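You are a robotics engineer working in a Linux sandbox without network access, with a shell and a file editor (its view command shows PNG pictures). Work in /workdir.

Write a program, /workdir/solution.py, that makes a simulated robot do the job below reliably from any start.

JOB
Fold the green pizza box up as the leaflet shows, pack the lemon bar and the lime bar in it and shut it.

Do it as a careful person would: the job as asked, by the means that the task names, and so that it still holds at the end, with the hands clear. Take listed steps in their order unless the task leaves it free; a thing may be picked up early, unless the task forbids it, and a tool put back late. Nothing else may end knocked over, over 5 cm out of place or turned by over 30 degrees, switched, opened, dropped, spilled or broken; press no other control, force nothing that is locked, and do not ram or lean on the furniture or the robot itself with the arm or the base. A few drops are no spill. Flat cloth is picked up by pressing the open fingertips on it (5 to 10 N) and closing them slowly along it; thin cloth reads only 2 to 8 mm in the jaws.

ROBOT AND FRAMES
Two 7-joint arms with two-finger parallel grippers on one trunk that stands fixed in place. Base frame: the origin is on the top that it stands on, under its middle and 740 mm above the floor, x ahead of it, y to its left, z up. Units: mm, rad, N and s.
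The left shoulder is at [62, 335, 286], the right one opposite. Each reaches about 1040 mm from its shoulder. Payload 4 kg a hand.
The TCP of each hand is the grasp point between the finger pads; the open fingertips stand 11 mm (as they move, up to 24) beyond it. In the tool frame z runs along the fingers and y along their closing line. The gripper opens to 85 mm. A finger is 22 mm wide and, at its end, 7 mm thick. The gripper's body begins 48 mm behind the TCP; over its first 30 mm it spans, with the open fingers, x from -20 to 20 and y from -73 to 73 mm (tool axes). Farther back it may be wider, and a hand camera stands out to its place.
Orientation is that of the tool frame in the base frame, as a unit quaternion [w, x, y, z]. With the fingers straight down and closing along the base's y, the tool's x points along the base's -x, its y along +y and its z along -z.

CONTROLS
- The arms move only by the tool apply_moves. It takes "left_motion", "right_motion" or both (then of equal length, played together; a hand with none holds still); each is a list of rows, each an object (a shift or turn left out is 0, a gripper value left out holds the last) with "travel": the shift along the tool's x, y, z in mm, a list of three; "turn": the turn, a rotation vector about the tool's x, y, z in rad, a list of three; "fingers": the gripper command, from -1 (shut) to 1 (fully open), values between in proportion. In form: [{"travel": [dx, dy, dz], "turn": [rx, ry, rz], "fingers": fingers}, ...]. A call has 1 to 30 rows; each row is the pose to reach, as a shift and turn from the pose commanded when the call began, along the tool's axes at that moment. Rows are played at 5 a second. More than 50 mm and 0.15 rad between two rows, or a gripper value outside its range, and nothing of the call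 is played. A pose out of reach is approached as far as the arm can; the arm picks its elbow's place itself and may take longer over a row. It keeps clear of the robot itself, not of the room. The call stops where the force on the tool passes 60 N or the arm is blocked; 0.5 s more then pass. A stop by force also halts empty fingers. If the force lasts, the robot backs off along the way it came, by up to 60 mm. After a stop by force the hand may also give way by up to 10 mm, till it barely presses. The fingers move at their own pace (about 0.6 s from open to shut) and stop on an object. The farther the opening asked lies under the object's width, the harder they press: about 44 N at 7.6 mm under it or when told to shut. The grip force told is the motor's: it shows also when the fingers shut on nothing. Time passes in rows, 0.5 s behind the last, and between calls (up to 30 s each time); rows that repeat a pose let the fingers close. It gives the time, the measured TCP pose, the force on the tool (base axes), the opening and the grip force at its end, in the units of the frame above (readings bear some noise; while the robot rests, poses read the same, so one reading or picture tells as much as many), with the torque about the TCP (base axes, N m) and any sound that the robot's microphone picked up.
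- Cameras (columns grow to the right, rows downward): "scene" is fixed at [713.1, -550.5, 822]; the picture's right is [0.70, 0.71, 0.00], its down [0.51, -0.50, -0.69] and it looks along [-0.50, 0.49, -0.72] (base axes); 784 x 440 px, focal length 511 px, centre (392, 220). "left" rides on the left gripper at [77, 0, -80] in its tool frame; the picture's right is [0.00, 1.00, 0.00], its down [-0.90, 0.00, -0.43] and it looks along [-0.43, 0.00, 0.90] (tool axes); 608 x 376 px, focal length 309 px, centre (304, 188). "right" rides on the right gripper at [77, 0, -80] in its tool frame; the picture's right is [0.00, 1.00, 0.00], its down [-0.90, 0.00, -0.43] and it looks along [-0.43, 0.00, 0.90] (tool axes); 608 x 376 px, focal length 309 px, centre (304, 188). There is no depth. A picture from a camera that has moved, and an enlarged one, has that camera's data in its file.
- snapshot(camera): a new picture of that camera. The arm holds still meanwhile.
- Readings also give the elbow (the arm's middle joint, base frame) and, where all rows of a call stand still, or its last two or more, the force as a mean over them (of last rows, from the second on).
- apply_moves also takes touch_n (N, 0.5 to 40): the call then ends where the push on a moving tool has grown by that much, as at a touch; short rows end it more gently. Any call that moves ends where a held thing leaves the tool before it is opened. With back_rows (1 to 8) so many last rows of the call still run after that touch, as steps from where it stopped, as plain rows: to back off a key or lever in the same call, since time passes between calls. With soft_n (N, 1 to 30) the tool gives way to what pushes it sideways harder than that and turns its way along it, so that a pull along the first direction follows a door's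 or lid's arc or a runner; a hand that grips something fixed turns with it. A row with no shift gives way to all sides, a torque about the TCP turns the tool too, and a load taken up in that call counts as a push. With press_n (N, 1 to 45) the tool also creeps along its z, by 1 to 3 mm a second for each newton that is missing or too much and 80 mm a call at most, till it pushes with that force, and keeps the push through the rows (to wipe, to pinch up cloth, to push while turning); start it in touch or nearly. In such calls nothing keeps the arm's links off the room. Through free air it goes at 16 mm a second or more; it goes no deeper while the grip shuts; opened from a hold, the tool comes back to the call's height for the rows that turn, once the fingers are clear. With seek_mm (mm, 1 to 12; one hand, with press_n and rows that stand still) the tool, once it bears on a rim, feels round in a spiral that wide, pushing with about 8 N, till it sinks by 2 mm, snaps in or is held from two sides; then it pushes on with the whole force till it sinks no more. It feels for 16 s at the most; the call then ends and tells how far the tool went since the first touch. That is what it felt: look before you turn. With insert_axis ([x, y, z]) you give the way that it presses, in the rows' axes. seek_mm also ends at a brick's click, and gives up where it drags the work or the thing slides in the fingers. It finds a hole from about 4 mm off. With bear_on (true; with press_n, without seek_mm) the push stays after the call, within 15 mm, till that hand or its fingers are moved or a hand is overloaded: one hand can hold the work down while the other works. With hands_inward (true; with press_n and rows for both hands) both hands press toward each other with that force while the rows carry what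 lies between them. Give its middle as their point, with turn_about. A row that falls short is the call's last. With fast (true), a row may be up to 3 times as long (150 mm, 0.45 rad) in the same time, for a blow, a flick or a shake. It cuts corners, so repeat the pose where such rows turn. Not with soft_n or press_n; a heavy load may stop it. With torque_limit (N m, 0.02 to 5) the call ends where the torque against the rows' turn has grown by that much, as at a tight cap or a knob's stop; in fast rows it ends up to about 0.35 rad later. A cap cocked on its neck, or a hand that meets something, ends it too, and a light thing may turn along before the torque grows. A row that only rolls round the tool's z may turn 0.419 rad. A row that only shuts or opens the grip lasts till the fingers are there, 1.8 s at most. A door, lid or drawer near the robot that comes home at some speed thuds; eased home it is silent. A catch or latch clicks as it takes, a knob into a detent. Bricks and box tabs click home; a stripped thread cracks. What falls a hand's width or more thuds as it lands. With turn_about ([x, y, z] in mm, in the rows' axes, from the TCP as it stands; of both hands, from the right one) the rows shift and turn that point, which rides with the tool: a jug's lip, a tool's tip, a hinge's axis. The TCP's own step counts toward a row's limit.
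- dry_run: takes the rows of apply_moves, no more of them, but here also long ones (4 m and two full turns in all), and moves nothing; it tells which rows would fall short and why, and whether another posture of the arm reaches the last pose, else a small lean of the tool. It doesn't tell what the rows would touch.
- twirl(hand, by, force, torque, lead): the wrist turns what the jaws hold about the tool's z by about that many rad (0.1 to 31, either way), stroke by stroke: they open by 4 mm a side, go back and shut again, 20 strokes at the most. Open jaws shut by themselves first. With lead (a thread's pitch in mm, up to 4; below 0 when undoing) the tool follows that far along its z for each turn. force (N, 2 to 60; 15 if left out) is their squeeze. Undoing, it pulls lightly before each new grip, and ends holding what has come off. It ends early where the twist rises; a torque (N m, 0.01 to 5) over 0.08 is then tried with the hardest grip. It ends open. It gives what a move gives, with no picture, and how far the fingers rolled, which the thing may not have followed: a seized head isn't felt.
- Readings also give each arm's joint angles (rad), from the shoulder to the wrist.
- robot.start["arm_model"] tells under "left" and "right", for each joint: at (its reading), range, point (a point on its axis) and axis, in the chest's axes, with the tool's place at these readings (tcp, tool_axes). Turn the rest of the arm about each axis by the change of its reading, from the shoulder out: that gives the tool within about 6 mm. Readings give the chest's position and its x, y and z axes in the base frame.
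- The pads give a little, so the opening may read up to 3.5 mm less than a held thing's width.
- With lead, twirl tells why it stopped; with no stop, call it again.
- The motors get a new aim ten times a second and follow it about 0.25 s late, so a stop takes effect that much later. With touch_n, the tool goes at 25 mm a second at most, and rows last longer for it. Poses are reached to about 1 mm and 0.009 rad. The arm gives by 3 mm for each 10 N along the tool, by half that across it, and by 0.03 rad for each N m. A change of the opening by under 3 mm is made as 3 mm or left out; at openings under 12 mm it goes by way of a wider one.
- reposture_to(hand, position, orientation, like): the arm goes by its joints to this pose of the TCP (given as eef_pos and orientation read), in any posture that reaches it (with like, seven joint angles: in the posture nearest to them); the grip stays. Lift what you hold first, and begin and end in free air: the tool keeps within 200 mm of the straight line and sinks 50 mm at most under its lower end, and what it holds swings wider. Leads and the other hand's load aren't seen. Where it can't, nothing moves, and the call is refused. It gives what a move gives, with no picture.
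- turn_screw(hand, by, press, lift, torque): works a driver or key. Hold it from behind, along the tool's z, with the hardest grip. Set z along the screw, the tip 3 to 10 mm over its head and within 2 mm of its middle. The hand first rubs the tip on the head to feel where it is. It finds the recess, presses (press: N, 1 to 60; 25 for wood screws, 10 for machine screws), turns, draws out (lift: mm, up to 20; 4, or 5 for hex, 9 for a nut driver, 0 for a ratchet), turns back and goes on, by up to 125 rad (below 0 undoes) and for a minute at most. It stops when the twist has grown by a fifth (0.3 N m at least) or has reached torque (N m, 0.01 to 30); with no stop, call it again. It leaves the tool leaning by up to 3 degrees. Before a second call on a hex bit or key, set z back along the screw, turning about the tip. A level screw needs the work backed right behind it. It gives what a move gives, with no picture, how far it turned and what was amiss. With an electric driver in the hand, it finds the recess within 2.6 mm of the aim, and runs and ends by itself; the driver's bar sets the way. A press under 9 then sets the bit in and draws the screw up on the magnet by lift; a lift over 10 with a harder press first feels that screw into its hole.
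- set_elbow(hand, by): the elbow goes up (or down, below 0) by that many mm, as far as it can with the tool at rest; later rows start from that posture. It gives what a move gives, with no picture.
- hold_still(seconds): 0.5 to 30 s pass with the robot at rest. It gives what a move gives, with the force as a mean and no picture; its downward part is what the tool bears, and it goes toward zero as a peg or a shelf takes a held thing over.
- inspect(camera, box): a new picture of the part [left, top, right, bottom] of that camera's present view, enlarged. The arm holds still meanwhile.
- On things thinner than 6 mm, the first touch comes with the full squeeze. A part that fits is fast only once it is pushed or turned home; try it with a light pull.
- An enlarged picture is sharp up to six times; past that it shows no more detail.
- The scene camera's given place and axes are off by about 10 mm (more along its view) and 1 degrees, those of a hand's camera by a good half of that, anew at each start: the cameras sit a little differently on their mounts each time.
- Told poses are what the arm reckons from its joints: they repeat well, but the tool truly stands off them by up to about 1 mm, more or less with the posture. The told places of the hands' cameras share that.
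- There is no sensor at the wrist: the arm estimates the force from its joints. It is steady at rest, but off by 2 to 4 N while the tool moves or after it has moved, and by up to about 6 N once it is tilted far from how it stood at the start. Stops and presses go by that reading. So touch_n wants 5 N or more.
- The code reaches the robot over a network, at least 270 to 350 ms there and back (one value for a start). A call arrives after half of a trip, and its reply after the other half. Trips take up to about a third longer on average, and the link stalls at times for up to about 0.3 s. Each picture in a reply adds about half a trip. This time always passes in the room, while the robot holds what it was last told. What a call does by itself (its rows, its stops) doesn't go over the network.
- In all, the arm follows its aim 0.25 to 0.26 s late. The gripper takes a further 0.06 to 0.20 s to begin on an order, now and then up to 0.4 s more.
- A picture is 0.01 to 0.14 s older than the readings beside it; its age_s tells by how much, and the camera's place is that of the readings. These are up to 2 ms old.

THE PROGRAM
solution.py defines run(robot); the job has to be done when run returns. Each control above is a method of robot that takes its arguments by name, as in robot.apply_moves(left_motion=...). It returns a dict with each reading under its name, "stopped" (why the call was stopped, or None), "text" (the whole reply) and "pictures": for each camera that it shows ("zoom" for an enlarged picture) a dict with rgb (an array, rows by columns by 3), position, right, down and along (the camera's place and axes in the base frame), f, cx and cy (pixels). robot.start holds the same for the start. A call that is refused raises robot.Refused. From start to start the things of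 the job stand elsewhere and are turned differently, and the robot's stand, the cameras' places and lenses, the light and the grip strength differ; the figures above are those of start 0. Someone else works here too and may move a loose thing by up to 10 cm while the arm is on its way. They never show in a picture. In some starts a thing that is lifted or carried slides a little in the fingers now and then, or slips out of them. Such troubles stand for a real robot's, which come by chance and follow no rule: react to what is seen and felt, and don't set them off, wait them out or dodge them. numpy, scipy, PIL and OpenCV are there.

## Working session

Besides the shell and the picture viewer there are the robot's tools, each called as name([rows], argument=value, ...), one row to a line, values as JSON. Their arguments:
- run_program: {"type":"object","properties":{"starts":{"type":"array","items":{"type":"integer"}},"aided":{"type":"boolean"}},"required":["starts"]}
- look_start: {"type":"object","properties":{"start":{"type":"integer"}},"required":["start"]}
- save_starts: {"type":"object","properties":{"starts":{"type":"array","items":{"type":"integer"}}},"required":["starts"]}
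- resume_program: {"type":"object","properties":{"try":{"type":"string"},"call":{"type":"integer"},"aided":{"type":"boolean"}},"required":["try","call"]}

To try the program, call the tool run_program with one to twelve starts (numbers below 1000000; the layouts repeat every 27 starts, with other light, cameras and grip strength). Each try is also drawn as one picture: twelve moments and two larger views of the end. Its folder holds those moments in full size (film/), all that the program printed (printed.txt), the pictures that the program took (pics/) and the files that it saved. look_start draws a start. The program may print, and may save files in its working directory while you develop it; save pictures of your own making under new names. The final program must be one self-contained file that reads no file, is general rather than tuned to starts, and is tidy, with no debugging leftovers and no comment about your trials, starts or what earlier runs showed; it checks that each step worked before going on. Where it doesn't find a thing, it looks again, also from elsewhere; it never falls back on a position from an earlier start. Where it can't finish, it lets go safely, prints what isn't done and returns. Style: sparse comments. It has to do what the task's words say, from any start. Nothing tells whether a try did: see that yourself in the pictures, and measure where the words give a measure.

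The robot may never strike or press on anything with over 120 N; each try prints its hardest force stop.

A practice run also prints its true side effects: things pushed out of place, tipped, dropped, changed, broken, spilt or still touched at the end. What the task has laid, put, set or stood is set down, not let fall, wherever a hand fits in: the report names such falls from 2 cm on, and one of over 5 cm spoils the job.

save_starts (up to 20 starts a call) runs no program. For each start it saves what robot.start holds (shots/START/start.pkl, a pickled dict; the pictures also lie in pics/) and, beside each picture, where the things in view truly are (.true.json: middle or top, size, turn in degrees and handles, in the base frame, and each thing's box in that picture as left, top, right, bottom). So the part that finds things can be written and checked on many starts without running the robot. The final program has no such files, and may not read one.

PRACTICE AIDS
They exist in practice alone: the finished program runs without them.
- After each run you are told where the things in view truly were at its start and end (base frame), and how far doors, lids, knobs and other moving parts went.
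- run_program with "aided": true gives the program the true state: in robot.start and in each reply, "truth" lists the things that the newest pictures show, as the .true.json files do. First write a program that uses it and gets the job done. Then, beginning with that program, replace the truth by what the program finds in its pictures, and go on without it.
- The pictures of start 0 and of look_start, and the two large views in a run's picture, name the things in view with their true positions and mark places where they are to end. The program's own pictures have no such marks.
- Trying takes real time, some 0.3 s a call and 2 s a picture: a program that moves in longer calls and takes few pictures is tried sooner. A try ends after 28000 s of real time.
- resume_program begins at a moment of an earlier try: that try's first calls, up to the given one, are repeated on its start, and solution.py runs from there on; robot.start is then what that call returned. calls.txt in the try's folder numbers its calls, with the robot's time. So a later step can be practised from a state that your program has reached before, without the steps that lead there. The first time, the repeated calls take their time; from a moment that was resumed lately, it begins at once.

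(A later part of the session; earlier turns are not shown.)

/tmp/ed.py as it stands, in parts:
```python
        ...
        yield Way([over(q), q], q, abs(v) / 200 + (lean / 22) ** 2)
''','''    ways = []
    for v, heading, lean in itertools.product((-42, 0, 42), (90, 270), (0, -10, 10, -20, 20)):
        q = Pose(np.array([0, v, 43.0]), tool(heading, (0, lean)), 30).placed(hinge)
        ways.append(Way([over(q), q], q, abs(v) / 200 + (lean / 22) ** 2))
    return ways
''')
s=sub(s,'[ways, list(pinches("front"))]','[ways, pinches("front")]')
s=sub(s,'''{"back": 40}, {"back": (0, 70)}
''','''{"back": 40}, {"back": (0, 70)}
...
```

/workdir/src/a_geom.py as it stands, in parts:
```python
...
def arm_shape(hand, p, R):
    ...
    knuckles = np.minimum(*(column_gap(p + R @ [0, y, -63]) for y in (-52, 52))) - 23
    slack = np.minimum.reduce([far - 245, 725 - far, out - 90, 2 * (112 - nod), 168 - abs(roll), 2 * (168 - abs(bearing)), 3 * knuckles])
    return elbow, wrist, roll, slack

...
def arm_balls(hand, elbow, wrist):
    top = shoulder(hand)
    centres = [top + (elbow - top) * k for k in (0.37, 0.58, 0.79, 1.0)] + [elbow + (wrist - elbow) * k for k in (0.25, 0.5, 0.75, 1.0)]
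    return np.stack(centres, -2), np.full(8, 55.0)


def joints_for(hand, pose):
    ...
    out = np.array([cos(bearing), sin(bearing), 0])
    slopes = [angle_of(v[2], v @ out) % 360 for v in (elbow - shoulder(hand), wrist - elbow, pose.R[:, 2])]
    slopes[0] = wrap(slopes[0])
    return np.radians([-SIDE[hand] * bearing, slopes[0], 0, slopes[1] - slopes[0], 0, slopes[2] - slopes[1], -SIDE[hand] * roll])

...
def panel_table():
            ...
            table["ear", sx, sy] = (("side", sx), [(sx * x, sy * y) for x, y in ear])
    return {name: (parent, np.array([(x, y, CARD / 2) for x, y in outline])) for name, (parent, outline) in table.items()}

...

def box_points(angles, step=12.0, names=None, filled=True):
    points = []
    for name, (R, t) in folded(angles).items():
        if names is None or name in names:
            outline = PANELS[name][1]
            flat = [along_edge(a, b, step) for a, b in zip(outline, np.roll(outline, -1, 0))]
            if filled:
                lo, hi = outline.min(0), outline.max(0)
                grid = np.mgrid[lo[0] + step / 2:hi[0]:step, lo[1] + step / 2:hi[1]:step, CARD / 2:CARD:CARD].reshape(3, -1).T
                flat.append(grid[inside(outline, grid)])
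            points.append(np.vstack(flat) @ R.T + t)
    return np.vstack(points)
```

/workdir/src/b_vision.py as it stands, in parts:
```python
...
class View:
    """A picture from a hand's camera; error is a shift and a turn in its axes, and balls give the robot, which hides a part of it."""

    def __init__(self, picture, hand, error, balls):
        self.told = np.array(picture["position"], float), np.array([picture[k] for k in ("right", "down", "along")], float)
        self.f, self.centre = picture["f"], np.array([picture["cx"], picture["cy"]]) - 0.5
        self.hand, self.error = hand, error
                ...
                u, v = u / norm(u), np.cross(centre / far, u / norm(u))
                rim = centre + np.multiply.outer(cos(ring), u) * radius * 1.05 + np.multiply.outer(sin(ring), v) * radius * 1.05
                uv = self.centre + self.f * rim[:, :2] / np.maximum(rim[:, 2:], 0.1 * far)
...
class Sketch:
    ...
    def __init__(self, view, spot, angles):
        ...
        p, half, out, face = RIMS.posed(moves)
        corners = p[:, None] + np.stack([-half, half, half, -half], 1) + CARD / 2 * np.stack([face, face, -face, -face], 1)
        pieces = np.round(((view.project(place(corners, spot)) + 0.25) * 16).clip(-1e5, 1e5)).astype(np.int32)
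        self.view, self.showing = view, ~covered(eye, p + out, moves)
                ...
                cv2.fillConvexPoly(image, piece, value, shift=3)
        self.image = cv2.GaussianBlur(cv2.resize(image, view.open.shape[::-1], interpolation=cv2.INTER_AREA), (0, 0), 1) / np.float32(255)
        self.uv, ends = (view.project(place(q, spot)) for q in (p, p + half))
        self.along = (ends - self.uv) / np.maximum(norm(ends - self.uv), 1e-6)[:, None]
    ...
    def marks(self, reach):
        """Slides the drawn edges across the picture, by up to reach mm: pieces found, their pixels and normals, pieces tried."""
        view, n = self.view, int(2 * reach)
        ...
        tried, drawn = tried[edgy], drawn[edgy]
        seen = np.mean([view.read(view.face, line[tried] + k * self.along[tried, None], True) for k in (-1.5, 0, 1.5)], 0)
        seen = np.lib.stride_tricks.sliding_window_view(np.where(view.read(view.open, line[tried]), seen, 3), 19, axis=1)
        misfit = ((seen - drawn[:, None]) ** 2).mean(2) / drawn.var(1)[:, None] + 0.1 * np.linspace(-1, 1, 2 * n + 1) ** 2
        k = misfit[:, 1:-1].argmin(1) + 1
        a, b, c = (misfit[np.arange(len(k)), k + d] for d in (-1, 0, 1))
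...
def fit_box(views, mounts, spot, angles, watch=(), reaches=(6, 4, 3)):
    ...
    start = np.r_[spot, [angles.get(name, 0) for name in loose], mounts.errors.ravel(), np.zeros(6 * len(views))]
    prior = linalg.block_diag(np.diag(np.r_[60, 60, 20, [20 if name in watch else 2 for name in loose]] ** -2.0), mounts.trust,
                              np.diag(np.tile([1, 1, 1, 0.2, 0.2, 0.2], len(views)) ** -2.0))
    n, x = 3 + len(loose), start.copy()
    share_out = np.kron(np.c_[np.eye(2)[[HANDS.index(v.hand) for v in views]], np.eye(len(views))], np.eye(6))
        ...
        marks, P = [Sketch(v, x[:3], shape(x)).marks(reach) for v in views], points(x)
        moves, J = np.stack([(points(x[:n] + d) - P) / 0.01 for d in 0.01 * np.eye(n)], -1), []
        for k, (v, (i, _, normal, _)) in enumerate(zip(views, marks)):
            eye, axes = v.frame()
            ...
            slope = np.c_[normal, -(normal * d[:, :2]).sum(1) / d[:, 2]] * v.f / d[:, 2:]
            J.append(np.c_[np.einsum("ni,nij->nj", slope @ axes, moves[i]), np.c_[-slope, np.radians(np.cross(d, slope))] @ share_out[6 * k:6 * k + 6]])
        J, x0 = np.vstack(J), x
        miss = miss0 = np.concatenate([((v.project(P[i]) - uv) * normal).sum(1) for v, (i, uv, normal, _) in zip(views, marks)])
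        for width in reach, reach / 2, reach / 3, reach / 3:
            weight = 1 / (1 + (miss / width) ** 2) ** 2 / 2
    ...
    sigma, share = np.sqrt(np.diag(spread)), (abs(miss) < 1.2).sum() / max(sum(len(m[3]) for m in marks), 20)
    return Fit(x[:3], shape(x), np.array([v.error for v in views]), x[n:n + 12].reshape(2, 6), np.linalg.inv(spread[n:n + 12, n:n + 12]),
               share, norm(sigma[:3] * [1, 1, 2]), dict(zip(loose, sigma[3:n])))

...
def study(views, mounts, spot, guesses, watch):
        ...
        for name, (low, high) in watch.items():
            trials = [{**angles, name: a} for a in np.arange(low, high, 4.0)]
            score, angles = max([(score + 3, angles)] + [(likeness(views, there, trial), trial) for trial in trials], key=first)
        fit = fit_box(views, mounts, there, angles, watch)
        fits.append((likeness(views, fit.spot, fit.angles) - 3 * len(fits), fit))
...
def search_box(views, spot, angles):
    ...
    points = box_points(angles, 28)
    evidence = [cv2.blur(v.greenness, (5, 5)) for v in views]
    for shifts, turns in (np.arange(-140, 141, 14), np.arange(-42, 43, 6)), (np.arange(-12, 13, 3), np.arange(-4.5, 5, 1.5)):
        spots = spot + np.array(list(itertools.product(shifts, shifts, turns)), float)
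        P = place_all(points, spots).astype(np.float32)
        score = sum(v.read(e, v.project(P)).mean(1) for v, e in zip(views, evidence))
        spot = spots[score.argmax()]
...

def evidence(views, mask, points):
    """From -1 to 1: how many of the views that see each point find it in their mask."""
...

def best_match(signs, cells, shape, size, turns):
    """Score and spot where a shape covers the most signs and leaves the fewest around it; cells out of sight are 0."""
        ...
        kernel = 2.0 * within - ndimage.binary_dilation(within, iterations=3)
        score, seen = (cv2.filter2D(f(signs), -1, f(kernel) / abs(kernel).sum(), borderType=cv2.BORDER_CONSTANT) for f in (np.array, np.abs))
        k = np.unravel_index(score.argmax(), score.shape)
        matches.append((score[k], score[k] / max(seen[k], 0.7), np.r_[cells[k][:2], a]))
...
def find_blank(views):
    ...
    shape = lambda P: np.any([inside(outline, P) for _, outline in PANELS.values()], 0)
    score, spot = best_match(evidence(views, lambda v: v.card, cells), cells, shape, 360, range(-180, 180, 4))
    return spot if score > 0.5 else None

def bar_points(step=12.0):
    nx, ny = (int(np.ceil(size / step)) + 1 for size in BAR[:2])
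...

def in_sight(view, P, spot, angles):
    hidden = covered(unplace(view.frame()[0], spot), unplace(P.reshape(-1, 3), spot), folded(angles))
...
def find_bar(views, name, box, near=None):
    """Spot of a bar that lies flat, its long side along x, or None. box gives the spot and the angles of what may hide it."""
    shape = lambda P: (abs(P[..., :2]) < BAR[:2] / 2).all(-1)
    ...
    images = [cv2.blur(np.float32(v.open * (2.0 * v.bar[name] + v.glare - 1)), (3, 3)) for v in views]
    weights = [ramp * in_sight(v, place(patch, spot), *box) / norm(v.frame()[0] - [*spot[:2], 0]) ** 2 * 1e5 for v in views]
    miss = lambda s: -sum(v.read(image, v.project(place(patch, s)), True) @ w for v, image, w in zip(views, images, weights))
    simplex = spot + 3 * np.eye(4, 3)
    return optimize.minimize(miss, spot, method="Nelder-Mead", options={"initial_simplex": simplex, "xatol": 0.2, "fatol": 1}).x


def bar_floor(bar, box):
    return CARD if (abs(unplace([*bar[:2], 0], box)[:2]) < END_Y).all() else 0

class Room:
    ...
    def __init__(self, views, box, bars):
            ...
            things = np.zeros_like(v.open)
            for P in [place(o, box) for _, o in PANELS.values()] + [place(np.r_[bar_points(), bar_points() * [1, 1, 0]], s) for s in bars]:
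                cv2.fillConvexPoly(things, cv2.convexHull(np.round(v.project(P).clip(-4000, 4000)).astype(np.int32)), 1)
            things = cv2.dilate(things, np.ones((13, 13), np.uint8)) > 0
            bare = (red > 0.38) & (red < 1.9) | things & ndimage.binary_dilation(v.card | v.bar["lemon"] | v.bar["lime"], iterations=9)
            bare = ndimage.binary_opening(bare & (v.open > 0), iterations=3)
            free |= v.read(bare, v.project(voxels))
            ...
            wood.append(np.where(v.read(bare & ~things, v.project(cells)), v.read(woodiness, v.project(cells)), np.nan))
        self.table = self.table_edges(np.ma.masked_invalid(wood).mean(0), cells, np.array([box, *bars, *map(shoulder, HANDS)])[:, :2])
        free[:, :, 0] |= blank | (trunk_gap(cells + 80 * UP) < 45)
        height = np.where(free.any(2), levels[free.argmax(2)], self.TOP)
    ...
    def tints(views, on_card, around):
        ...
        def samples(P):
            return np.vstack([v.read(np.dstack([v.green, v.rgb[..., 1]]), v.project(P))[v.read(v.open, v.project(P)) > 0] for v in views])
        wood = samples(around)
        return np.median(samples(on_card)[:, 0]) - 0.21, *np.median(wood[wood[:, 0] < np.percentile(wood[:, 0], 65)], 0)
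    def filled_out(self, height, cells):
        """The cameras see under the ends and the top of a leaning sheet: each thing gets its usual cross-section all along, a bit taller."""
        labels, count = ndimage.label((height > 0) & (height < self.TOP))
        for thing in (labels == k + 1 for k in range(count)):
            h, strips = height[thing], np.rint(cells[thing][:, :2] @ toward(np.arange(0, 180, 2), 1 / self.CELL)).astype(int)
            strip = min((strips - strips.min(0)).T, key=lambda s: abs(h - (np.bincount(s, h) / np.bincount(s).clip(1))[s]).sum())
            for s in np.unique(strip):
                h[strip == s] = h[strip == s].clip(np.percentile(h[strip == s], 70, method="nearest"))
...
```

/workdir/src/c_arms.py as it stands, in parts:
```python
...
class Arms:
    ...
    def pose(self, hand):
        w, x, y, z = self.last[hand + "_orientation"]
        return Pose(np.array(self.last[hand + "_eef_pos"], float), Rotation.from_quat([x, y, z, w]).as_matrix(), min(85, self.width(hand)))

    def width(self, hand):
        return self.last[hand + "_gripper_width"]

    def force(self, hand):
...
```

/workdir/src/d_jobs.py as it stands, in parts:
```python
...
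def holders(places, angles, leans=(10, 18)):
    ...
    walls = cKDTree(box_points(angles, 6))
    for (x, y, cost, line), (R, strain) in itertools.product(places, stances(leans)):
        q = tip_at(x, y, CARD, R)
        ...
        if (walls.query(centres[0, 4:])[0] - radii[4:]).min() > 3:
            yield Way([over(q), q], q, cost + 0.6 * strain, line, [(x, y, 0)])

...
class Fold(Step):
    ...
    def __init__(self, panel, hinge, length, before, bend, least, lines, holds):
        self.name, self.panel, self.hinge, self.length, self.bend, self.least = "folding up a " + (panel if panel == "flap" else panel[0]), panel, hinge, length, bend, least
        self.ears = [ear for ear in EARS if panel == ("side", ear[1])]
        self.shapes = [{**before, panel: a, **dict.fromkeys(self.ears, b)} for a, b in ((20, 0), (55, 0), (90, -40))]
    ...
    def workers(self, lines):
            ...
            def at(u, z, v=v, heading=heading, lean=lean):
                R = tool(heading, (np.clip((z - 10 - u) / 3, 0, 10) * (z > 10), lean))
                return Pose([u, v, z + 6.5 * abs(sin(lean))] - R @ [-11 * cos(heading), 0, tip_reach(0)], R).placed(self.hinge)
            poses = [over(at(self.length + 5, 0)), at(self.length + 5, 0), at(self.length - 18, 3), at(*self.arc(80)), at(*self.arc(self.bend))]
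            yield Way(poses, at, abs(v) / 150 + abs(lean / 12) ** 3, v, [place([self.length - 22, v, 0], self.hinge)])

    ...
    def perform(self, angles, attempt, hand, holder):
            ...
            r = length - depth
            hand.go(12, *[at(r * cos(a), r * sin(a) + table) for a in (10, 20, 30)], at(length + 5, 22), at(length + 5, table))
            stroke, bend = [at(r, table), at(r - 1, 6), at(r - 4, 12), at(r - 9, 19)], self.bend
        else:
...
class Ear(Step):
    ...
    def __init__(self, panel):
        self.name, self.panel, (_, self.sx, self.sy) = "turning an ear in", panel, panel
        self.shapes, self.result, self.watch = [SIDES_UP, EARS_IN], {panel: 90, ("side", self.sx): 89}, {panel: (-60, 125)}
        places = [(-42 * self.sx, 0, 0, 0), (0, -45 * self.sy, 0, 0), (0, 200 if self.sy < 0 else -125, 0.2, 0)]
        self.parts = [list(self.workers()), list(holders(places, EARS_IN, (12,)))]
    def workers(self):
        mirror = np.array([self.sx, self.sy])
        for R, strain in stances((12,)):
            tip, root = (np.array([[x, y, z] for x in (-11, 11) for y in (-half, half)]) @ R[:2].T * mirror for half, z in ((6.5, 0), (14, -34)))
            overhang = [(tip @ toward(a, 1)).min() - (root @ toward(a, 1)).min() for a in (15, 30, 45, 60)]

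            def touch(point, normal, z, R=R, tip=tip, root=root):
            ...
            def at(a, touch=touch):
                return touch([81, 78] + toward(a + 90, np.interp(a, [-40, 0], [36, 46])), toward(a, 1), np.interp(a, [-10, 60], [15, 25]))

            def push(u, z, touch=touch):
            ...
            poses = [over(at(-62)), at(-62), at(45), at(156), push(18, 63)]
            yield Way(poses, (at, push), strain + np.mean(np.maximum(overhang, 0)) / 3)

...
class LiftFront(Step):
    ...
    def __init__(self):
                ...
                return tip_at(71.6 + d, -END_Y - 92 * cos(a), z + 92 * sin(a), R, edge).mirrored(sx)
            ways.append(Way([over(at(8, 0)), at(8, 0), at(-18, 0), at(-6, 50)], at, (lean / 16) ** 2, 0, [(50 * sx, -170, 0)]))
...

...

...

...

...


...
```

```bash
cd /workdir && cp -r src src_bak5 && cat > e47.py <<'EOF'
from ed import *
# ---- geometry
sub('a', '''    slack = np.minimum.reduce([far - 245, 725 - far, out - 90, 2 * (112 - nod), 168 - abs(roll), 2 * (168 - abs(bearing)), 3 * knuckles])
    return elbow, wrist, roll, slack''',
'''    margins = far - 245, 725 - far, out - 90, 2 * (112 - nod), 168 - abs(roll), 2 * (168 - abs(bearing)), 3 * knuckles
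    return elbow, wrist, roll, np.minimum.reduce(margins)''')
sub('a', '''    centres = [top + (elbow - top) * k for k in (0.37, 0.58, 0.79, 1.0)] + [elbow + (wrist - elbow) * k for k in (0.25, 0.5, 0.75, 1.0)]
''', '''    centres = [top + (elbow - top) * k for k in (0.37, 0.58, 0.79, 1.0)]
    centres += [elbow + (wrist - elbow) * k for k in (0.25, 0.5, 0.75, 1.0)]
''')
sub('a', '''    slopes = [angle_of(v[2], v @ out) % 360 for v in (elbow - shoulder(hand), wrist - elbow, pose.R[:, 2])]
    slopes[0] = wrap(slopes[0])
    return np.radians([-SIDE[hand] * bearing, slopes[0], 0, slopes[1] - slopes[0], 0, slopes[2] - slopes[1], -SIDE[hand] * roll])''',
'''    upper, lower, last = (angle_of(v[2], v @ out) % 360 for v in (elbow - shoulder(hand), wrist - elbow, pose.R[:, 2]))
    return np.radians([-SIDE[hand] * bearing, wrap(upper), 0, lower - wrap(upper), 0, last - lower, -SIDE[hand] * roll])''')
sub('a', '''    return {name: (parent, np.array([(x, y, CARD / 2) for x, y in outline])) for name, (parent, outline) in table.items()}''',
'''    return {name: (parent, np.insert(np.array(outline, float), 2, CARD / 2, 1))
            for name, (parent, outline) in table.items()}''')
sub('a', '''                lo, hi = outline.min(0), outline.max(0)
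                grid = np.mgrid[lo[0] + step / 2:hi[0]:step, lo[1] + step / 2:hi[1]:step, CARD / 2:CARD:CARD].reshape(3, -1).T
''', '''                lo, hi = outline.min(0) + step / 2, outline.max(0)
                grid = np.mgrid[lo[0]:hi[0]:step, lo[1]:hi[1]:step, CARD / 2:CARD:CARD].reshape(3, -1).T
''')
sub('a', '''def box_points(angles, step=12.0, names=None, filled=True):
    points = []
    for name, (R, t) in folded(angles).items():
        if names is None or name in names:
            outline = PANELS[name][1]
            flat = [along_edge(a, b, step) for a, b in zip(outline, np.roll(outline, -1, 0))]
            if filled:
                lo, hi = outline.min(0) + step / 2, outline.max(0)
                grid = np.mgrid[lo[0]:hi[0]:step, lo[1]:hi[1]:step, CARD / 2:CARD:CARD].reshape(3, -1).T
                flat.append(grid[inside(outline, grid)])
            points.append(np.vstack(flat) @ R.T + t)
''', '''def box_points(angles, step, filled=True):
    points = []
    for name, (R, t) in folded(angles).items():
        outline = PANELS[name][1]
        flat = [along_edge(a, b, step) for a, b in zip(outline, np.roll(outline, -1, 0))]
        if filled:
            lo, hi = outline.min(0) + step / 2, outline.max(0)
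            grid = np.mgrid[lo[0]:hi[0]:step, lo[1]:hi[1]:step, CARD / 2:CARD:CARD].reshape(3, -1).T
            flat.append(grid[inside(outline, grid)])
        points.append(np.vstack(flat) @ R.T + t)
''')
# ---- vision
sub('b', '''"""A picture from a hand's camera; error is a shift and a turn in its axes, and balls give the robot, which hides a part of it."""''',
 '''"""A hand camera's picture; error is a shift and a turn in its axes, balls give the robot, which hides a part."""''')
sub('b', '''        self.told = np.array(picture["position"], float), np.array([picture[k] for k in ("right", "down", "along")], float)
''', '''        axes = np.array([picture[k] for k in ("right", "down", "along")], float)
        self.told = np.array(picture["position"], float), axes
''')
sub('b', '''rim = centre + np.multiply.outer(cos(ring), u) * radius * 1.05 + np.multiply.outer(sin(ring), v) * radius * 1.05''',
 '''rim = centre + (np.outer(cos(ring), u) + np.outer(sin(ring), v)) * radius * 1.05''')
sub('b', '''        corners = p[:, None] + np.stack([-half, half, half, -half], 1) + CARD / 2 * np.stack([face, face, -face, -face], 1)
''', '''        thick = CARD / 2 * face
        corners = p[:, None] + np.stack([thick - half, thick + half, half - thick, -half - thick], 1)
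''')
sub('b', '''        self.image = cv2.GaussianBlur(cv2.resize(image, view.open.shape[::-1], interpolation=cv2.INTER_AREA), (0, 0), 1) / np.float32(255)
''', '''        image = cv2.resize(image, view.open.shape[::-1], interpolation=cv2.INTER_AREA)
        self.image = cv2.GaussianBlur(image, (0, 0), 1) / np.float32(255)
''')
sub('b', '''"""Slides the drawn edges across the picture, by up to reach mm: pieces found, their pixels and normals, pieces tried."""''',
 '''"""Slides the drawn edges across the picture by up to reach mm: pieces found, pixels, normals, pieces tried."""''')
sub('b', '''        seen = np.mean([view.read(view.face, line[tried] + k * self.along[tried, None], True) for k in (-1.5, 0, 1.5)], 0)
        seen = np.lib.stride_tricks.sliding_window_view(np.where(view.read(view.open, line[tried]), seen, 3), 19, axis=1)
        misfit = ((seen - drawn[:, None]) ** 2).mean(2) / drawn.var(1)[:, None] + 0.1 * np.linspace(-1, 1, 2 * n + 1) ** 2
''', '''        line, along = line[tried], self.along[tried, None]
        seen = np.mean([view.read(view.face, line + k * along, True) for k in (-1.5, 0, 1.5)], 0)
        seen = np.lib.stride_tricks.sliding_window_view(np.where(view.read(view.open, line), seen, 3), 19, axis=1)
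        misfit = ((seen - drawn[:, None]) ** 2).mean(2) / drawn.var(1)[:, None]
        misfit = misfit + 0.1 * np.linspace(-1, 1, 2 * n + 1) ** 2
''')
sub('b', '''    prior = linalg.block_diag(np.diag(np.r_[60, 60, 20, [20 if name in watch else 2 for name in loose]] ** -2.0), mounts.trust,
                              np.diag(np.tile([1, 1, 1, 0.2, 0.2, 0.2], len(views)) ** -2.0))
''', '''    prior = linalg.block_diag(np.diag(np.r_[60, 60, 20, [20 if name in watch else 2 for name in loose]] ** -2.0),
                              mounts.trust, np.diag(np.tile([1, 1, 1, 0.2, 0.2, 0.2], len(views)) ** -2.0))
''')
sub('b', '''            J.append(np.c_[np.einsum("ni,nij->nj", slope @ axes, moves[i]), np.c_[-slope, np.radians(np.cross(d, slope))] @ share_out[6 * k:6 * k + 6]])
        J, x0 = np.vstack(J), x
        miss = miss0 = np.concatenate([((v.project(P[i]) - uv) * normal).sum(1) for v, (i, uv, normal, _) in zip(views, marks)])
''', '''            by_camera = np.c_[-slope, np.radians(np.cross(d, slope))] @ share_out[6 * k:6 * k + 6]
            J.append(np.c_[np.einsum("ni,nij->nj", slope @ axes, moves[i]), by_camera])
            miss.append(((v.project(P[i]) - uv) * normal).sum(1))
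        J, x0 = np.vstack(J), x
        miss = miss0 = np.concatenate(miss)
''')
sub('b', '''        moves, J = np.stack([(points(x[:n] + d) - P) / 0.01 for d in 0.01 * np.eye(n)], -1), []
        for k, (v, (i, _, normal, _)) in enumerate(zip(views, marks)):''',
'''        moves, J, miss = np.stack([(points(x[:n] + d) - P) / 0.01 for d in 0.01 * np.eye(n)], -1), [], []
        for k, (v, (i, uv, normal, _)) in enumerate(zip(views, marks)):''')
sub('b', '''    return Fit(x[:3], shape(x), np.array([v.error for v in views]), x[n:n + 12].reshape(2, 6), np.linalg.inv(spread[n:n + 12, n:n + 12]),
               share, norm(sigma[:3] * [1, 1, 2]), dict(zip(loose, sigma[3:n])))''',
'''    return Fit(spot=x[:3], angles=shape(x), errors=np.array([v.error for v in views]),
               mounts=x[n:n + 12].reshape(2, 6), trust=np.linalg.inv(spread[n:n + 12, n:n + 12]),
               share=share, doubt=norm(sigma[:3] * [1, 1, 2]), blur=dict(zip(loose, sigma[3:n])))''')
sub('b', '''            trials = [{**angles, name: a} for a in np.arange(low, high, 4.0)]
            score, angles = max([(score + 3, angles)] + [(likeness(views, there, trial), trial) for trial in trials], key=first)
''', '''            shapes = [{**angles, name: a} for a in np.arange(low, high, 4.0)]
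            score, angles = max([(score + 3, angles)] + [(likeness(views, there, s), s) for s in shapes], key=first)
''')
sub('b', '''    evidence = [cv2.blur(v.greenness, (5, 5)) for v in views]
    for shifts, turns in (np.arange(-140, 141, 14), np.arange(-42, 43, 6)), (np.arange(-12, 13, 3), np.arange(-4.5, 5, 1.5)):
''', '''    greens = [cv2.blur(v.greenness, (5, 5)) for v in views]
    for shifts, turns in (range(-140, 141, 14), range(-42, 43, 6)), (range(-12, 13, 3), np.arange(-4.5, 5, 1.5)):
''')
sub('b', '''score = sum(v.read(e, v.project(P)).mean(1) for v, e in zip(views, evidence))''', '''score = sum(v.read(green, v.project(P)).mean(1) for v, green in zip(views, greens))''')
span('b', 'def evidence(views', 'def best_match', '''def card_signs(views, points):
    """From -1 to 1: how many of the views that see each point find card there."""
    seen = sum(v.read(v.open, v.project(points)).astype(float) for v in views)
    hits = sum(v.read(v.open * v.card, v.project(points)).astype(float) for v in views)
    return (2 * hits - seen) / np.maximum(seen, 1)


''')
sub('b', 'best_match(evidence(views, lambda v: v.card, cells), cells,', 'best_match(card_signs(views, cells), cells,')
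sub('b', '''        score, seen = (cv2.filter2D(f(signs), -1, f(kernel) / abs(kernel).sum(), borderType=cv2.BORDER_CONSTANT) for f in (np.array, np.abs))
''', '''        kernel /= abs(kernel).sum()
        score = cv2.filter2D(signs, -1, kernel, borderType=cv2.BORDER_CONSTANT)
        seen = cv2.filter2D(abs(signs), -1, abs(kernel), borderType=cv2.BORDER_CONSTANT)
''')
sub('b', '''"""Spot of a bar that lies flat, its long side along x, or None. box gives the spot and the angles of what may hide it."""''',
 '''"""Spot of a bar that lies flat, its long side along x, or None; the box (spot, angles) may hide a part of it."""''')
sub('b', '''    weights = [ramp * in_sight(v, place(patch, spot), *box) / norm(v.frame()[0] - [*spot[:2], 0]) ** 2 * 1e5 for v in views]
    miss = lambda s: -sum(v.read(image, v.project(place(patch, s)), True) @ w for v, image, w in zip(views, images, weights))
    simplex = spot + 3 * np.eye(4, 3)
    return optimize.minimize(miss, spot, method="Nelder-Mead", options={"initial_simplex": simplex, "xatol": 0.2, "fatol": 1}).x
''', '''    weights = [ramp * in_sight(v, place(patch, spot), *box) / norm(v.frame()[0] - [*spot[:2], 0]) ** 2 * 1e5
               for v in views]

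    def miss(s):
        return -sum(v.read(image, v.project(place(patch, s)), True) @ w for v, image, w in zip(views, images, weights))
    options = {"initial_simplex": spot + 3 * np.eye(4, 3), "xatol": 0.2, "fatol": 1}
    return optimize.minimize(miss, spot, method="Nelder-Mead", options=options).x
''')
sub('b', '''def in_sight(view''', '''def bar_hull(step):
    return np.r_[bar_points(step), bar_points(step) * [1, 1, 0]]


def in_sight(view''')
sub('b', 'def bar_points(step=12.0):', 'def bar_points(step):')
sub('b', '''[place(np.r_[bar_points(), bar_points() * [1, 1, 0]], s) for s in bars]:''', '''[place(bar_hull(12), bar) for bar in bars]:''')
sub('b', '''            bare = (red > 0.38) & (red < 1.9) | things & ndimage.binary_dilation(v.card | v.bar["lemon"] | v.bar["lime"], iterations=9)
''', '''            coloured = ndimage.binary_dilation(v.card | v.bar["lemon"] | v.bar["lime"], iterations=9)
            bare = (red > 0.38) & (red < 1.9) | things & coloured
''')
sub('b', '''        self.table = self.table_edges(np.ma.masked_invalid(wood).mean(0), cells, np.array([box, *bars, *map(shoulder, HANDS)])[:, :2])
''', '''        on_table = np.array([box, *bars, *map(shoulder, HANDS)])[:, :2]
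        self.table = self.table_edges(np.ma.masked_invalid(wood).mean(0), cells, on_table)
''')
sub('b', '''            return np.vstack([v.read(np.dstack([v.green, v.rgb[..., 1]]), v.project(P))[v.read(v.open, v.project(P)) > 0] for v in views])
''', '''            pixels = [v.project(P)[v.read(v.open, v.project(P)) > 0] for v in views]
            return np.vstack([v.read(np.dstack([v.green, v.rgb[..., 1]]), uv) for v, uv in zip(views, pixels)])
''')
sub('b', '''"""The cameras see under the ends and the top of a leaning sheet: each thing gets its usual cross-section all along, a bit taller."""''',
 '''"""The cameras see under a leaning sheet, so each thing gets its usual cross-section all along, a bit taller."""''')
sub('b', '''            h, strips = height[thing], np.rint(cells[thing][:, :2] @ toward(np.arange(0, 180, 2), 1 / self.CELL)).astype(int)
            strip = min((strips - strips.min(0)).T, key=lambda s: abs(h - (np.bincount(s, h) / np.bincount(s).clip(1))[s]).sum())
''', '''            strips = np.rint(cells[thing][:, :2] @ toward(np.arange(0, 180, 2), 1 / self.CELL)).astype(int)
            h, strips = height[thing], (strips - strips.min(0)).T
            strip = min(strips, key=lambda s: abs(h - (np.bincount(s, h) / np.bincount(s).clip(1))[s]).sum())
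''')
# ---- arms
sub('c', '''        return Pose(np.array(self.last[hand + "_eef_pos"], float), Rotation.from_quat([x, y, z, w]).as_matrix(), min(85, self.width(hand)))

    def width(self, hand):
        return self.last[hand + "_gripper_width"]
''', '''        R = Rotation.from_quat([x, y, z, w]).as_matrix()
        return Pose(np.array(self.last[hand + "_eef_pos"], float), R, min(85, self.last[hand + "_gripper_width"]))
''')
# ---- steps
sub('d', '''        self.name, self.panel, self.hinge, self.length, self.bend, self.least = "folding up a " + (panel if panel == "flap" else panel[0]), panel, hinge, length, bend, least
''', '''        self.name = "folding up the flap" if panel == "flap" else "folding up a " + panel[0]
        self.panel, self.hinge, self.length, self.bend, self.least = panel, hinge, length, bend, least
''')
sub('d', '''                return Pose([u, v, z + 6.5 * abs(sin(lean))] - R @ [-11 * cos(heading), 0, tip_reach(0)], R).placed(self.hinge)
            poses = [over(at(self.length + 5, 0)), at(self.length + 5, 0), at(self.length - 18, 3), at(*self.arc(80)), at(*self.arc(self.bend))]
''', '''                tip = R @ [-11 * cos(heading), 0, tip_reach(0)]
                return Pose([u, v, z + 6.5 * abs(sin(lean))] - tip, R).placed(self.hinge)
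            edge = at(self.length + 5, 0)
            poses = [over(edge), edge, at(self.length - 18, 3), at(*self.arc(80)), at(*self.arc(self.bend))]
''')
sub('d', '''            hand.go(12, *[at(r * cos(a), r * sin(a) + table) for a in (10, 20, 30)], at(length + 5, 22), at(length + 5, table))
''', '''            lift = [at(r * cos(a), r * sin(a) + table) for a in (10, 20, 30)]
            hand.go(12, *lift, at(length + 5, 22), at(length + 5, table))
''')
sub('d', '''        self.shapes, self.result, self.watch = [SIDES_UP, EARS_IN], {panel: 90, ("side", self.sx): 89}, {panel: (-60, 125)}
''', '''        self.shapes = [SIDES_UP, EARS_IN]
        self.result, self.watch = {panel: 90, ("side", self.sx): 89}, {panel: (-60, 125)}
''')
sub('d', '''            tip, root = (np.array([[x, y, z] for x in (-11, 11) for y in (-half, half)]) @ R[:2].T * mirror for half, z in ((6.5, 0), (14, -34)))
''', '''            tip, root = (np.array([[x, y, z] for x in (-11, 11) for y in (-half, half)]) @ R[:2].T * mirror
                         for half, z in ((6.5, 0), (14, -34)))
''')
sub('d', '''                return touch([81, 78] + toward(a + 90, np.interp(a, [-40, 0], [36, 46])), toward(a, 1), np.interp(a, [-10, 60], [15, 25]))
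''', '''                point = [81, 78] + toward(a + 90, np.interp(a, [-40, 0], [36, 46]))
                return touch(point, toward(a, 1), np.interp(a, [-10, 60], [15, 25]))
''')
sub('d', '''            ways.append(Way([over(at(8, 0)), at(8, 0), at(-18, 0), at(-6, 50)], at, (lean / 16) ** 2, 0, [(50 * sx, -170, 0)]))
''', '''            poses = [over(at(8, 0)), at(8, 0), at(-18, 0), at(-6, 50)]
            ways.append(Way(poses, at, (lean / 16) ** 2, 0, [(50 * sx, -170, 0)]))
''')
sub('d', '''    relapses = [dict(zip(("front", "rim", "inner"), curl)) for curl in ((51, 46, 60), (41, 46, 60), (30, 46, 60), (52, 35, 10), (50, 2, 2))]
''', '''    relapses = [dict(zip(("front", "rim", "inner"), curl))
                for curl in ((51, 46, 60), (41, 46, 60), (30, 46, 60), (52, 35, 10), (50, 2, 2))]
''')
sub('d', '''            def pull(u, z, x=x, heading=heading, lean=lean):
                return tip_at(x, -END_Y - u, z - 22 * sin(self.TILT), tool(heading, (lean, self.TILT)), -11 * sin(heading))
''', '''            def pull(u, z, x=x, R=tool(heading, (lean, self.TILT)), edge=-11 * sin(heading)):
                return tip_at(x, -END_Y - u, z - 22 * sin(self.TILT), R, edge)
''')
sub('d', '''        presses = [(lambda x, z, R=R: tip_at(x, 5 - END_Y, z, R), strain) for R, strain in stances((10,)) if abs(R[1, 2]) < 0.01]
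        self.parts = [[Way([over(at(0, 50)), at(-40, 50), at(40, 50)], at, strain, 0, FRONT_FOOT) for at, strain in presses]]
        self.clicks = self.rounds = 0
''', '''        ways = []
        for R, cost in stances((10,)):
            def at(x, z, R=R):
                return tip_at(x, 5 - END_Y, z, R)
            if abs(R[1, 2]) < 0.01:
                ways.append(Way([over(at(0, 50)), at(-40, 50), at(40, 50)], at, cost, 0, FRONT_FOOT))
        self.parts, self.clicks, self.rounds = [ways], 0, 0
''')
sub('d', '''            ways.append(Way([over(at(225, 43)), at(225, 43), at(*self.arc(50)), at(*self.arc(95))], at, (lean / 20) ** 2))
''', '''            poses = [over(at(225, 43)), at(225, 43), at(*self.arc(50)), at(*self.arc(95))]
            ways.append(Way(poses, at, (lean / 20) ** 2))
''')
sub('d', '''    return np.array([END_Y, CARD / 2]) + toward(back, WALL) + toward(back + lid, along) + toward(back + lid + 90, inward)
''', '''    return [END_Y, CARD / 2] + toward(back, WALL) + toward(back + lid, along) + toward(back + lid + 90, inward)
''')
sub('d', '''(90, 28, 5), (90, 36, 10), (90, 44, 12),
              (90, 52, 12),''', '''(90, 28, 5), (90, 36, 10),
              (90, 44, 12), (90, 52, 12),''')
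sub('d', '''at(66, 70, 0), at(66, 90, 20), at(66, 90, 48, 12)]
            poses += [at(66, 90, 76, 12), at(95, 90, 76, 12)]''', '''at(66, 70, 0), at(66, 90, 20),
                     at(66, 90, 48, 12), at(66, 90, 76, 12), at(95, 90, 76, 12)]''')
sub('d', '(x, y, cost, line), (R, strain) in', '(x, y, cost, line), (R, awkward) in')
sub('d', 'cost + 0.6 * strain, line', 'cost + 0.6 * awkward, line')
sub('d', '''        for R, strain in stances((12,)):
            tip, root''', '''        for R, cost in stances((12,)):
            tip, root''')
sub('d', '(at, push), strain + np.mean', '(at, push), cost + np.mean')
sub('d', '''        for R, strain in stances((12,)):
            def at(a, R=R):''', '''        for R, cost in stances((12,)):
            def at(a, R=R):''')
sub('d', 'at(92)], at, strain))', 'at(92)], at, cost))')
sub('d', '''SIDE_HOLDS = [(-121, -50), (-121, 0), (-121, 50), (-85, -62), (-85, 62)]


''', '')
span('d', '''    return [
        [Fold(("side"''', '        [RaiseBack()]', '''    sides = [Fold(("side", sx), (SIDE_X * sx, 0, 90 - 90 * sx), WALL, {}, bend=165, least=86, lines=(-50, 0, 50),
                  holds=[(-121, -50), (-121, 0), (-121, 50), (-85, -62), (-85, 62)]) for sx in (-1, 1)]
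    wings = [Fold(("wing", sx), (LID_X * sx, 215, 90 - 90 * sx), FLAP, TRAY, bend=110, least=52,
                  lines=sx * np.array([-20, 8, 35]), holds=[(-112, -45), (-112, 0), (-112, 45)]) for sx in (-1, 1)]
    flap = Fold("flap", (0, FLAP_Y, 90), FLAP, {**LID_READY, "flap": 0}, bend=175, least=96, lines=(-35, 0, 35),
                holds=[(-110, -35), (-110, 0), (-110, 35)])
    return [sides, [Ear(ear) for ear in EARS], [LiftFront()], [Roll()], [Lock()], wings, [flap],
''')
sub('d', '''        [RaiseBack()], [Pack(44)], [Pack(-19)], [LowerLid()], [PressLid()],
    ]''', '''            [RaiseBack()], [Pack(44)], [Pack(-19)], [LowerLid()], [PressLid()]]''')
# ---- plan
sub('e', 'planning: where the box has to lie, and which hand does what', 'where the box has to lie, and which hand does what')
sub('e', '''    return np.concatenate([p[..., None, :] + shape[:, :3] @ R.swapaxes(-1, -2), arm], -2), np.r_[shape[:, 3], radii], slack, roll
''', '''    balls = np.concatenate([p[..., None, :] + shape[:, :3] @ R.swapaxes(-1, -2), arm], -2)
    return balls, np.r_[shape[:, 3], radii], slack, roll
''')
sub('e', '''    cost = way.cost + room.shunned[hand, id(way.at)] + strain(np.where(np.ptp(roll, axis=1) < 180, slack.min(1), -1), 35)
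''', '''    slack = np.where(np.ptp(roll, axis=1) < 180, slack.min(1), -1)
    cost = way.cost + room.shunned[hand, id(way.at)] + strain(slack, 35)
''')
sub('e', '''        balls.append(np.concatenate([arm_balls(hand, *arm_shape(hand, p, R)[:2])[0], barrel], -2)[:, k].astype(np.float32))
''', '''        arm = arm_balls(hand, *arm_shape(hand, p, R)[:2])[0]
        balls.append(np.concatenate([arm, barrel], -2)[:, k].astype(np.float32))
''')
sub('e', '''    vias = np.r_[[(start + end) / 2], start + chance.random((80, 3)) * (end - start) + chance.normal(0, [20, 20, 8], (80, 3))]
''', '''    vias = start + chance.random((80, 3)) * (end - start) + chance.normal(0, [20, 20, 8], (80, 3))
    vias = np.r_[[(start + end) / 2], vias]
''')
sub('e', '''    return sorted([(cost, spots) for cost, spots, gap in zip(costs, courses, gaps) if gap.min() > min(0, gap[0] - 1)], key=first)[:4]
''', '''    clear = gaps.min(1) > np.minimum(0, gaps[:, 0] - 1)
    return sorted(zip(costs[clear], courses[clear]), key=first)[:4]
''')
sub('e', '''.reshape(3, -1).T + np.array([0, 0, round(spot[2] / 180) * 180.0])''', '''.reshape(3, -1).T + UP * 180 * round(spot[2] / 180)''')
sub('e', '''            self.known[left] = np.min([self.cost[step] + self.onward(left - {step}, self.stations) for step in self.pending(left)], 0)
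''', '''            costs = [self.cost[step] + self.onward(left - {step}, self.stations) for step in self.pending(left)]
            self.known[left] = np.min(costs, 0)
''')
sub('e', '''        return np.minimum(np.r_[ahead, np.inf][nearest], (shift_cost(spots, self.stations[good]) + ahead[good]).min(1, initial=np.inf))
''', '''        shifted = (shift_cost(spots, self.stations[good]) + ahead[good]).min(1, initial=np.inf)
        return np.minimum(np.r_[ahead, np.inf][nearest], shifted)
''')
sub('e', '''        found = []
        for step in self.pending(left):
            cost, roles = cast(self.room.eased(self.leeway[step]), step, spot[None])
            cost = cost + self.hindrance(step, spot[None], bars) + np.minimum(self.onward(left - {step}, spot[None]), 1e3)
''', '''        found, here = [], spot[None]
        for step in self.pending(left):
            cost, roles = cast(self.room.eased(self.leeway[step]), step, here)
            cost = cost + self.hindrance(step, here, bars) + np.minimum(self.onward(left - {step}, here), 1e3)
''')
sub('e', '''                cost = self.cost[step] + shift_cost(spot, self.stations) + np.minimum(self.onward(left - {step}, self.stations), 1e3)
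''', '''                cost = self.cost[step] + shift_cost(spot, self.stations)
                cost += np.minimum(self.onward(left - {step}, self.stations), 1e3)
''')
# ---- pilot
sub('f', '''"""Bearing and distance of the wrist from the shoulder, height, roll and lean: moves in these keep the joints in range."""''',
 '''"""The wrist's bearing and distance from the shoulder, height, roll, lean: moves in these keep joints in range."""''')
sub('f', '''        self.pilot, self.movers, self.berth, self.chance = pilot, sorted({*goals, *free}), berth, np.random.default_rng(1)
        ends = start, {**start, **goals}
''', '''        self.pilot, self.movers, self.berth = pilot, sorted({*goals, *free}), berth
        self.chance, ends = np.random.default_rng(1), (start, {**start, **goals})
''')
sub('f', '''        return np.concatenate([balls, p[:, None] + load @ R.swapaxes(1, 2)], 1), np.r_[radii, np.zeros(len(load))], slack
''', '''        balls = np.concatenate([balls, p[:, None] + load @ R.swapaxes(1, 2)], 1)
        return balls, np.r_[radii, np.zeros(len(load))], slack
''')
sub('f', '''"""Room between the arm and the things, and between the arms, at each pose; none where the joints can't take it."""''',
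 '''"""Room between the arm and the things, and between the arms, at each pose; none beyond the joints' range."""''')
sub('f', '''        apart = ball_gap(balls, radii + (8 + self.berth / 2) * (radii > 50), other, sizes + (8 + self.berth / 2) * (sizes > 50)) - 6
        gap = np.minimum(self.pilot.room.gap(balls), self.pilot.things.query(balls, distance_upper_bound=110)[0]) - radii
        return np.array([np.where(slack > -4, gap.min(1), -99), apart])
''', '''        swell = 8 + self.berth / 2
        apart = ball_gap(balls, radii + swell * (radii > 50), other, sizes + swell * (sizes > 50)) - 6
        gap = np.minimum(self.pilot.room.gap(balls), self.pilot.things.query(balls, distance_upper_bound=110)[0])
        return np.array([np.where(slack > -4, (gap - radii).min(1), -99), apart])
''')
sub('f', '''                cost += (np.clip(1 - gaps.min(0) / (16 if loaded else 35), 0, 1) ** 2).sum() if (gaps > least).all() else np.inf
                best = min(best, (cost, (hand, p, R)), key=first)
''', '''                if (gaps > least).all():
                    cost += (np.clip(1 - gaps.min(0) / (16 if loaded else 35), 0, 1) ** 2).sum()
                    best = min(best, (cost, (hand, p, R)), key=first)
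''')
sub('f', '''"""A pose near the present one, or elsewhere, that sees the points of sight and is clear of the other hand's busy poses."""''',
 '''"""A pose nearby, or elsewhere, that sees the points of sight and is clear of the other hand's busy poses."""''')
sub('f', '''        cost = (norm(p - now.p) + 3 * abs(roll)) / 2500 + 0.8 * cramped(hand, p, R) + np.maximum(-SIDE[hand] * p[:, 1], 0) / 200
''', '''        cost = (norm(p - now.p) + 3 * abs(roll)) / 2500 + 0.8 * cramped(hand, p, R)
        cost += np.maximum(-SIDE[hand] * p[:, 1], 0) / 200
''')
sub('f', '''            best = min(best, (cost[k] + (3 * strain(ball_gap(balls[k], radii, *other).min() - 10, 70) if busy else 0), k))
''', '''            crowding = 3 * strain(ball_gap(balls[k], radii, *other).min() - 10, 70) if busy else 0
            best = min(best, (cost[k] + crowding, k))
''')
sub('f', '''        """Whether the hand met that force on its way."""
        return self.arms.play({self.name: between([self.arms.aim[self.name], *self.placed(poses)], step)}, touch_n=force) is not None
''', '''        self.arms.play({self.name: between([self.arms.aim[self.name], *self.placed(poses)], step)}, touch_n=force)
''')
sub('f', '''        p, R, w = self.arms.pose(self.name)''', '''        p, R, _ = self.arms.pose(self.name)''')
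# ---- job
sub('g', '''"""left: the steps still to do; bars: the spots of those not yet packed; unchecked: the step whose outcome is to be looked at."""''',
 '''"""left: the steps still to do; bars: the spots of those not yet packed; unchecked: the step to be looked at."""''')
sub('g', '''                self.left |= {earlier for before, stage in zip(self.order, self.order[1:]) if step in stage for earlier in before}
''', '''                self.left |= set(next(before for before, stage in zip(self.order, self.order[1:]) if step in stage))
''')
sub('g', '''            for _, step, station, roles in self.plan.choices(self.left, self.spot, self.bars.values(), bool(self.walls())):
''', '''            for _, step, station, roles in self.plan.choices(self.left, self.spot, self.bars.values(), self.walls()):
''')
sub('g', '''        return [View(self.arms.robot.snapshot(camera=h)["pictures"][h], h, self.mounts.errors[HANDS.index(h)], balls) for h in hands]
''', '''        pictures = {h: self.arms.robot.snapshot(camera=h)["pictures"][h] for h in hands}
        return [View(pictures[h], h, self.mounts.errors[HANDS.index(h)], balls) for h in hands]
''')
sub('g', '''"""Finds the box and the bars again, from other places too if need be; after a step also the hinges that it bent."""''',
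 '''"""Finds the box and the bars again, from elsewhere if need be; after a step also the hinges that it bent."""''')
sub('g', '''                fit = study(views, self.mounts, search_box(views, self.spot, guesses[0]), guesses, step.watch if attempt < 3 else HINGES)
''', '''                spot = search_box(views, self.spot, guesses[0])
                fit = study(views, self.mounts, spot, guesses, step.watch if attempt < 3 else HINGES)
''')
sub('g', '''        for hand in [h for h in HANDS if h not in roles]:
            goals[hand] = self.pilot.perch(hand, place(box_points(self.angles, 60), self.spot), [*goals.values(), *busy])
''', '''        sight = place(box_points(self.angles, 60), self.spot)
        for hand in [h for h in HANDS if h not in roles]:
            goals[hand] = self.pilot.perch(hand, sight, [*goals.values(), *busy])
''')
sub('g', '''        for (cost, spots), wall, hand in itertools.product(drag_courses(self.room, self.angles, self.spot, station), self.walls(), HANDS):
''', '''        courses = drag_courses(self.room, self.angles, self.spot, station)
        for (cost, spots), wall, hand in itertools.product(courses, self.walls(), HANDS):
''')
sub('g', '''"""Puts a bar aside that the points come close to, and closer than the present ones are; tells whether there was one."""''',
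 '''"""Puts a bar aside that the points come close to, and closer than the present ones; tells whether it did."""''')
sub('g', '''"""For each hand and each way to hold a bar: the cost for each of the spots, as it is and turned by half a turn."""''',
 '''"""For each hand and each way to hold a bar: the cost for each spot, as it is and turned by half a turn."""''')
sub('g', '''        return {key: cost[0] for key, cost in self.grip_costs(self.bars[name][None], bar_floor(self.bars[name], self.spot)).items()}
''', '''        costs = self.grip_costs(self.bars[name][None], bar_floor(self.bars[name], self.spot))
        return {key: cost[0] for key, cost in costs.items()}
''')
sub('g', '''"""Sets a bar down clear of the points, if it can be where it may stay till it is packed; tells whether it found a place."""''',
 '''"""Sets a bar down clear of the points, at best where it may stay till it is packed; tells whether it could."""''')
sub('g', '''        gap = np.minimum(*(tree.query(outline, distance_upper_bound=60)[0] for tree in (cKDTree(points), self.pilot.things)))
''', '''        gap = cKDTree(np.r_[points, self.pilot.things.data]).query(outline, distance_upper_bound=60)[0]
''')
sub('g', '''        cost += strain(gap, 20) + strain(self.room.gap(spots * [1, 1, 0]), 170) + norm(spots[:, :2] - self.bars[name][:2]) / 130
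''', '''        cost += strain(gap, 20) + strain(self.room.gap(spots * [1, 1, 0]), 170)
        cost += norm(spots[:, :2] - self.bars[name][:2]) / 130
''')
sub('g', '''for place in self.cut_off)''', '''for goal in self.cut_off)''')
sub('g', '''spots[:, :2] - place) < 160''', '''spots[:, :2] - goal) < 160''')
sub('g', '''            options += [(pick.min() + puts[key].min() + order, name, key, pick.argmin()) for key, pick in self.pick_costs(name).items()]
''', '''            for key, pick in self.pick_costs(name).items():
                options.append((pick.min() + puts[key].min() + order, name, key, pick.argmin()))
''')
sub('g', '''        if cost > 12 and any(self.park(name, low_points(step.shapes, [], [self.spot]), True) for name in list(self.bars)):
''', '''        if cost > 12 and any(self.park(bar, low_points(step.shapes, [], [self.spot]), True) for bar in list(self.bars)):
''')
sub('g', '''load, above = (np.r_[bar_points(18), bar_points(18) * [1, 1, 0]] - way.at.p)''', '''load, above = (bar_hull(18) - way.at.p)''')
sub('g', '''            return Flight(self.pilot, {**self.arms.aim, hand: start.opened(BAR[1])}, {hand: goal.opened(BAR[1])}, HANDS).search()
''', '''            starts = {**self.arms.aim, hand: start.opened(BAR[1])}
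            return Flight(self.pilot, starts, {hand: goal.opened(BAR[1])}, HANDS).search()
''')
sub('g', 'place(bar_points(), old)', 'place(bar_points(12), old)')
sub('g', '''        print("Not done:", ", ".join(dict.fromkeys(step.name for stage in job.order for step in stage if step in job.left)))
''', '''        names = [step.name for step in itertools.chain(*job.order) if step in job.left]
        print("Not done:", ", ".join(dict.fromkeys(names)))
''')
EOF
python3 e47.py && cat src/[a-z]_*.py > /tmp/new.py && python3 -m py_compile /tmp/new.py && grep -nE '^.{121,}$' /tmp/new.py | cut -c1-170; grep -n "box_points(.*names\|\.width(\|bar_points()\|box_points([a-zA-Z_.]*)" /tmp/new.py; cat t4.py | head -20; cat o1.txt o2.txt | cut -c1-100
```

```text
exec(open('dv.py').read())
W=pickle.load(open('rooms.pkl','rb'))
def room_of(n):
    s,B,H,tb=W[n]; R=Room.__new__(Room); R.table=tb; R.build(H); s=s.copy(); s[2]=s[2]%360 if abs(wrap(s[2]))>90 else wrap(s[2]); return R,s,list(B.values())
def label(st): return type(st).__name__[:3]+(str(getattr(st,"panel",""))[2:3]+str(getattr(st,"panel",""))[-3:-1].replace("'",'').replace(' ','').replace('(','').replace(')',''))
if __name__=='__main__':
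  t=time.time(); order=stages(); print([(label(s),[len(p) for p in s.parts],len(pairings(s)) if len(s.parts)>1 else 0) for g in order for s in g],time.time()-t)
  for n in map(int,sys.argv[1:]):
    R,s,B=room_of(n); t=time.time(); P=Plan(R,s,order); t1=time.time()-t; P.reckon(B)
    left=frozenset(P.own); o=f'{n} N{len(P.stations)} {t1:.0f}s {np.round(s)} '; first=True
    bad=[label(k) for k,v in P.own.items() if v.min()==np.inf]
    while left:
        C=P.choices(left,s,B,not first); first=False
        if not C: o+=' STUCK '+label(P.pending(left)[0]); left-={P.pending(left)[0]}; continue
        c,st,stn,roles=C[0]
        if stn is not None: s=stn; o+=f'\n    ->{s.astype(int).tolist()}'
        o+=f" {label(st)}:{list(roles)[0][0]}{cast(R,st,s[None])[0][0]:.1f}"; left-={st}
    print(o,bad,f'{time.time()-t:.0f}s')
The box is folded, holds both bars and is shut.
2 <4legs 3s> Fols1 dragl[165, 110, 12] <3legs 0s> Fols-1 Eare1 Eare-1 dragl[195, 0, 12] <8legs 0s> E
The box is folded, holds both bars and is shut.
5 <4legs 1s> Fols-1 dragr[60, 132, -12] <4legs 0s> <6legs 1s> Fols1 Eare1 <6legs 1s> Eare-1 dragr[16
The box is folded, holds both bars and is shut.
3 <4legs 2s> Fols1 Fols-1 Eare-1 Eare-1 Eare1 dragl[225, 0, 180] carry:lemon,r[235, 181, -75]>[240, 
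```

```bash
cd /workdir && cat dv.py | head -40; ls runs/094_start124 runs/094_start124/pics | head -30
```

```text
import pickle,json,glob,time,sys
exec(''.join(open(f).read() for f in sorted(glob.glob('src/[a-z]_*.py'))))
np.set_printoptions(precision=2,suppress=True,linewidth=200)
def rpose(last,h):
    w,x,y,z=last[h+'_orientation']; return Pose(np.array(last[h+'_eef_pos'],float),Rotation.from_quat([x,y,z,w]).as_matrix(),min(85,last[h+'_gripper_width']))
def load(n):
    S=pickle.load(open(sorted(glob.glob(f'runs/06[12]_start{n}/survey.pkl'))[-1],'rb')); M=Mounts()
    V=[View(s['pic'],s['hand'],np.zeros(6),robot_balls(s['last'],{h:rpose(s['last'],h) for h in HANDS})) for s in S]
    T={}
    for s in S:
        for t in s['truth'] or []: T[t['name']]=t
    return V,M,T
def draw(v,spot,angles,reach=3,k=2):
    im=v.rgb.copy(); im*=min(3,110/im.mean()); im[v.open==0]*=.6; im=cv2.resize(im.clip(0,255).astype('u1'),None,fx=k,fy=k,interpolation=cv2.INTER_CUBIC)
    i,shift,uv,nrm,tried=edge_marks(v,spot,angles,reach); p=RIMS.posed(folded(angles))[0]
    for q in v.project(place(p[tried],spot)): cv2.circle(im,tuple(np.round((q+.5)*k).astype(int).tolist()),1,(255,0,0),-1)
    for q in uv: cv2.circle(im,tuple(np.round((q+.5)*k).astype(int).tolist()),1,(255,255,0),-1)
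    return im
STARTS=[0,1,2,3,4,5,6,7,10,38,41,15,16,18,47,21,50,24]
runs/094_start124:
calls.txt
film
film.png
log.txt
pics
printed.txt
room.pkl
shots.pkl
solution.py

runs/094_start124/pics:
000_left.json
000_left.png
000_right.json
000_right.png
000_scene.json
000_scene.png
006_left.json
006_left.png
007_right.json
007_right.png
010_left.json
010_left.png
011_right.json
011_right.png
014_left.json
014_left.png
015_right.json
015_right.png
```

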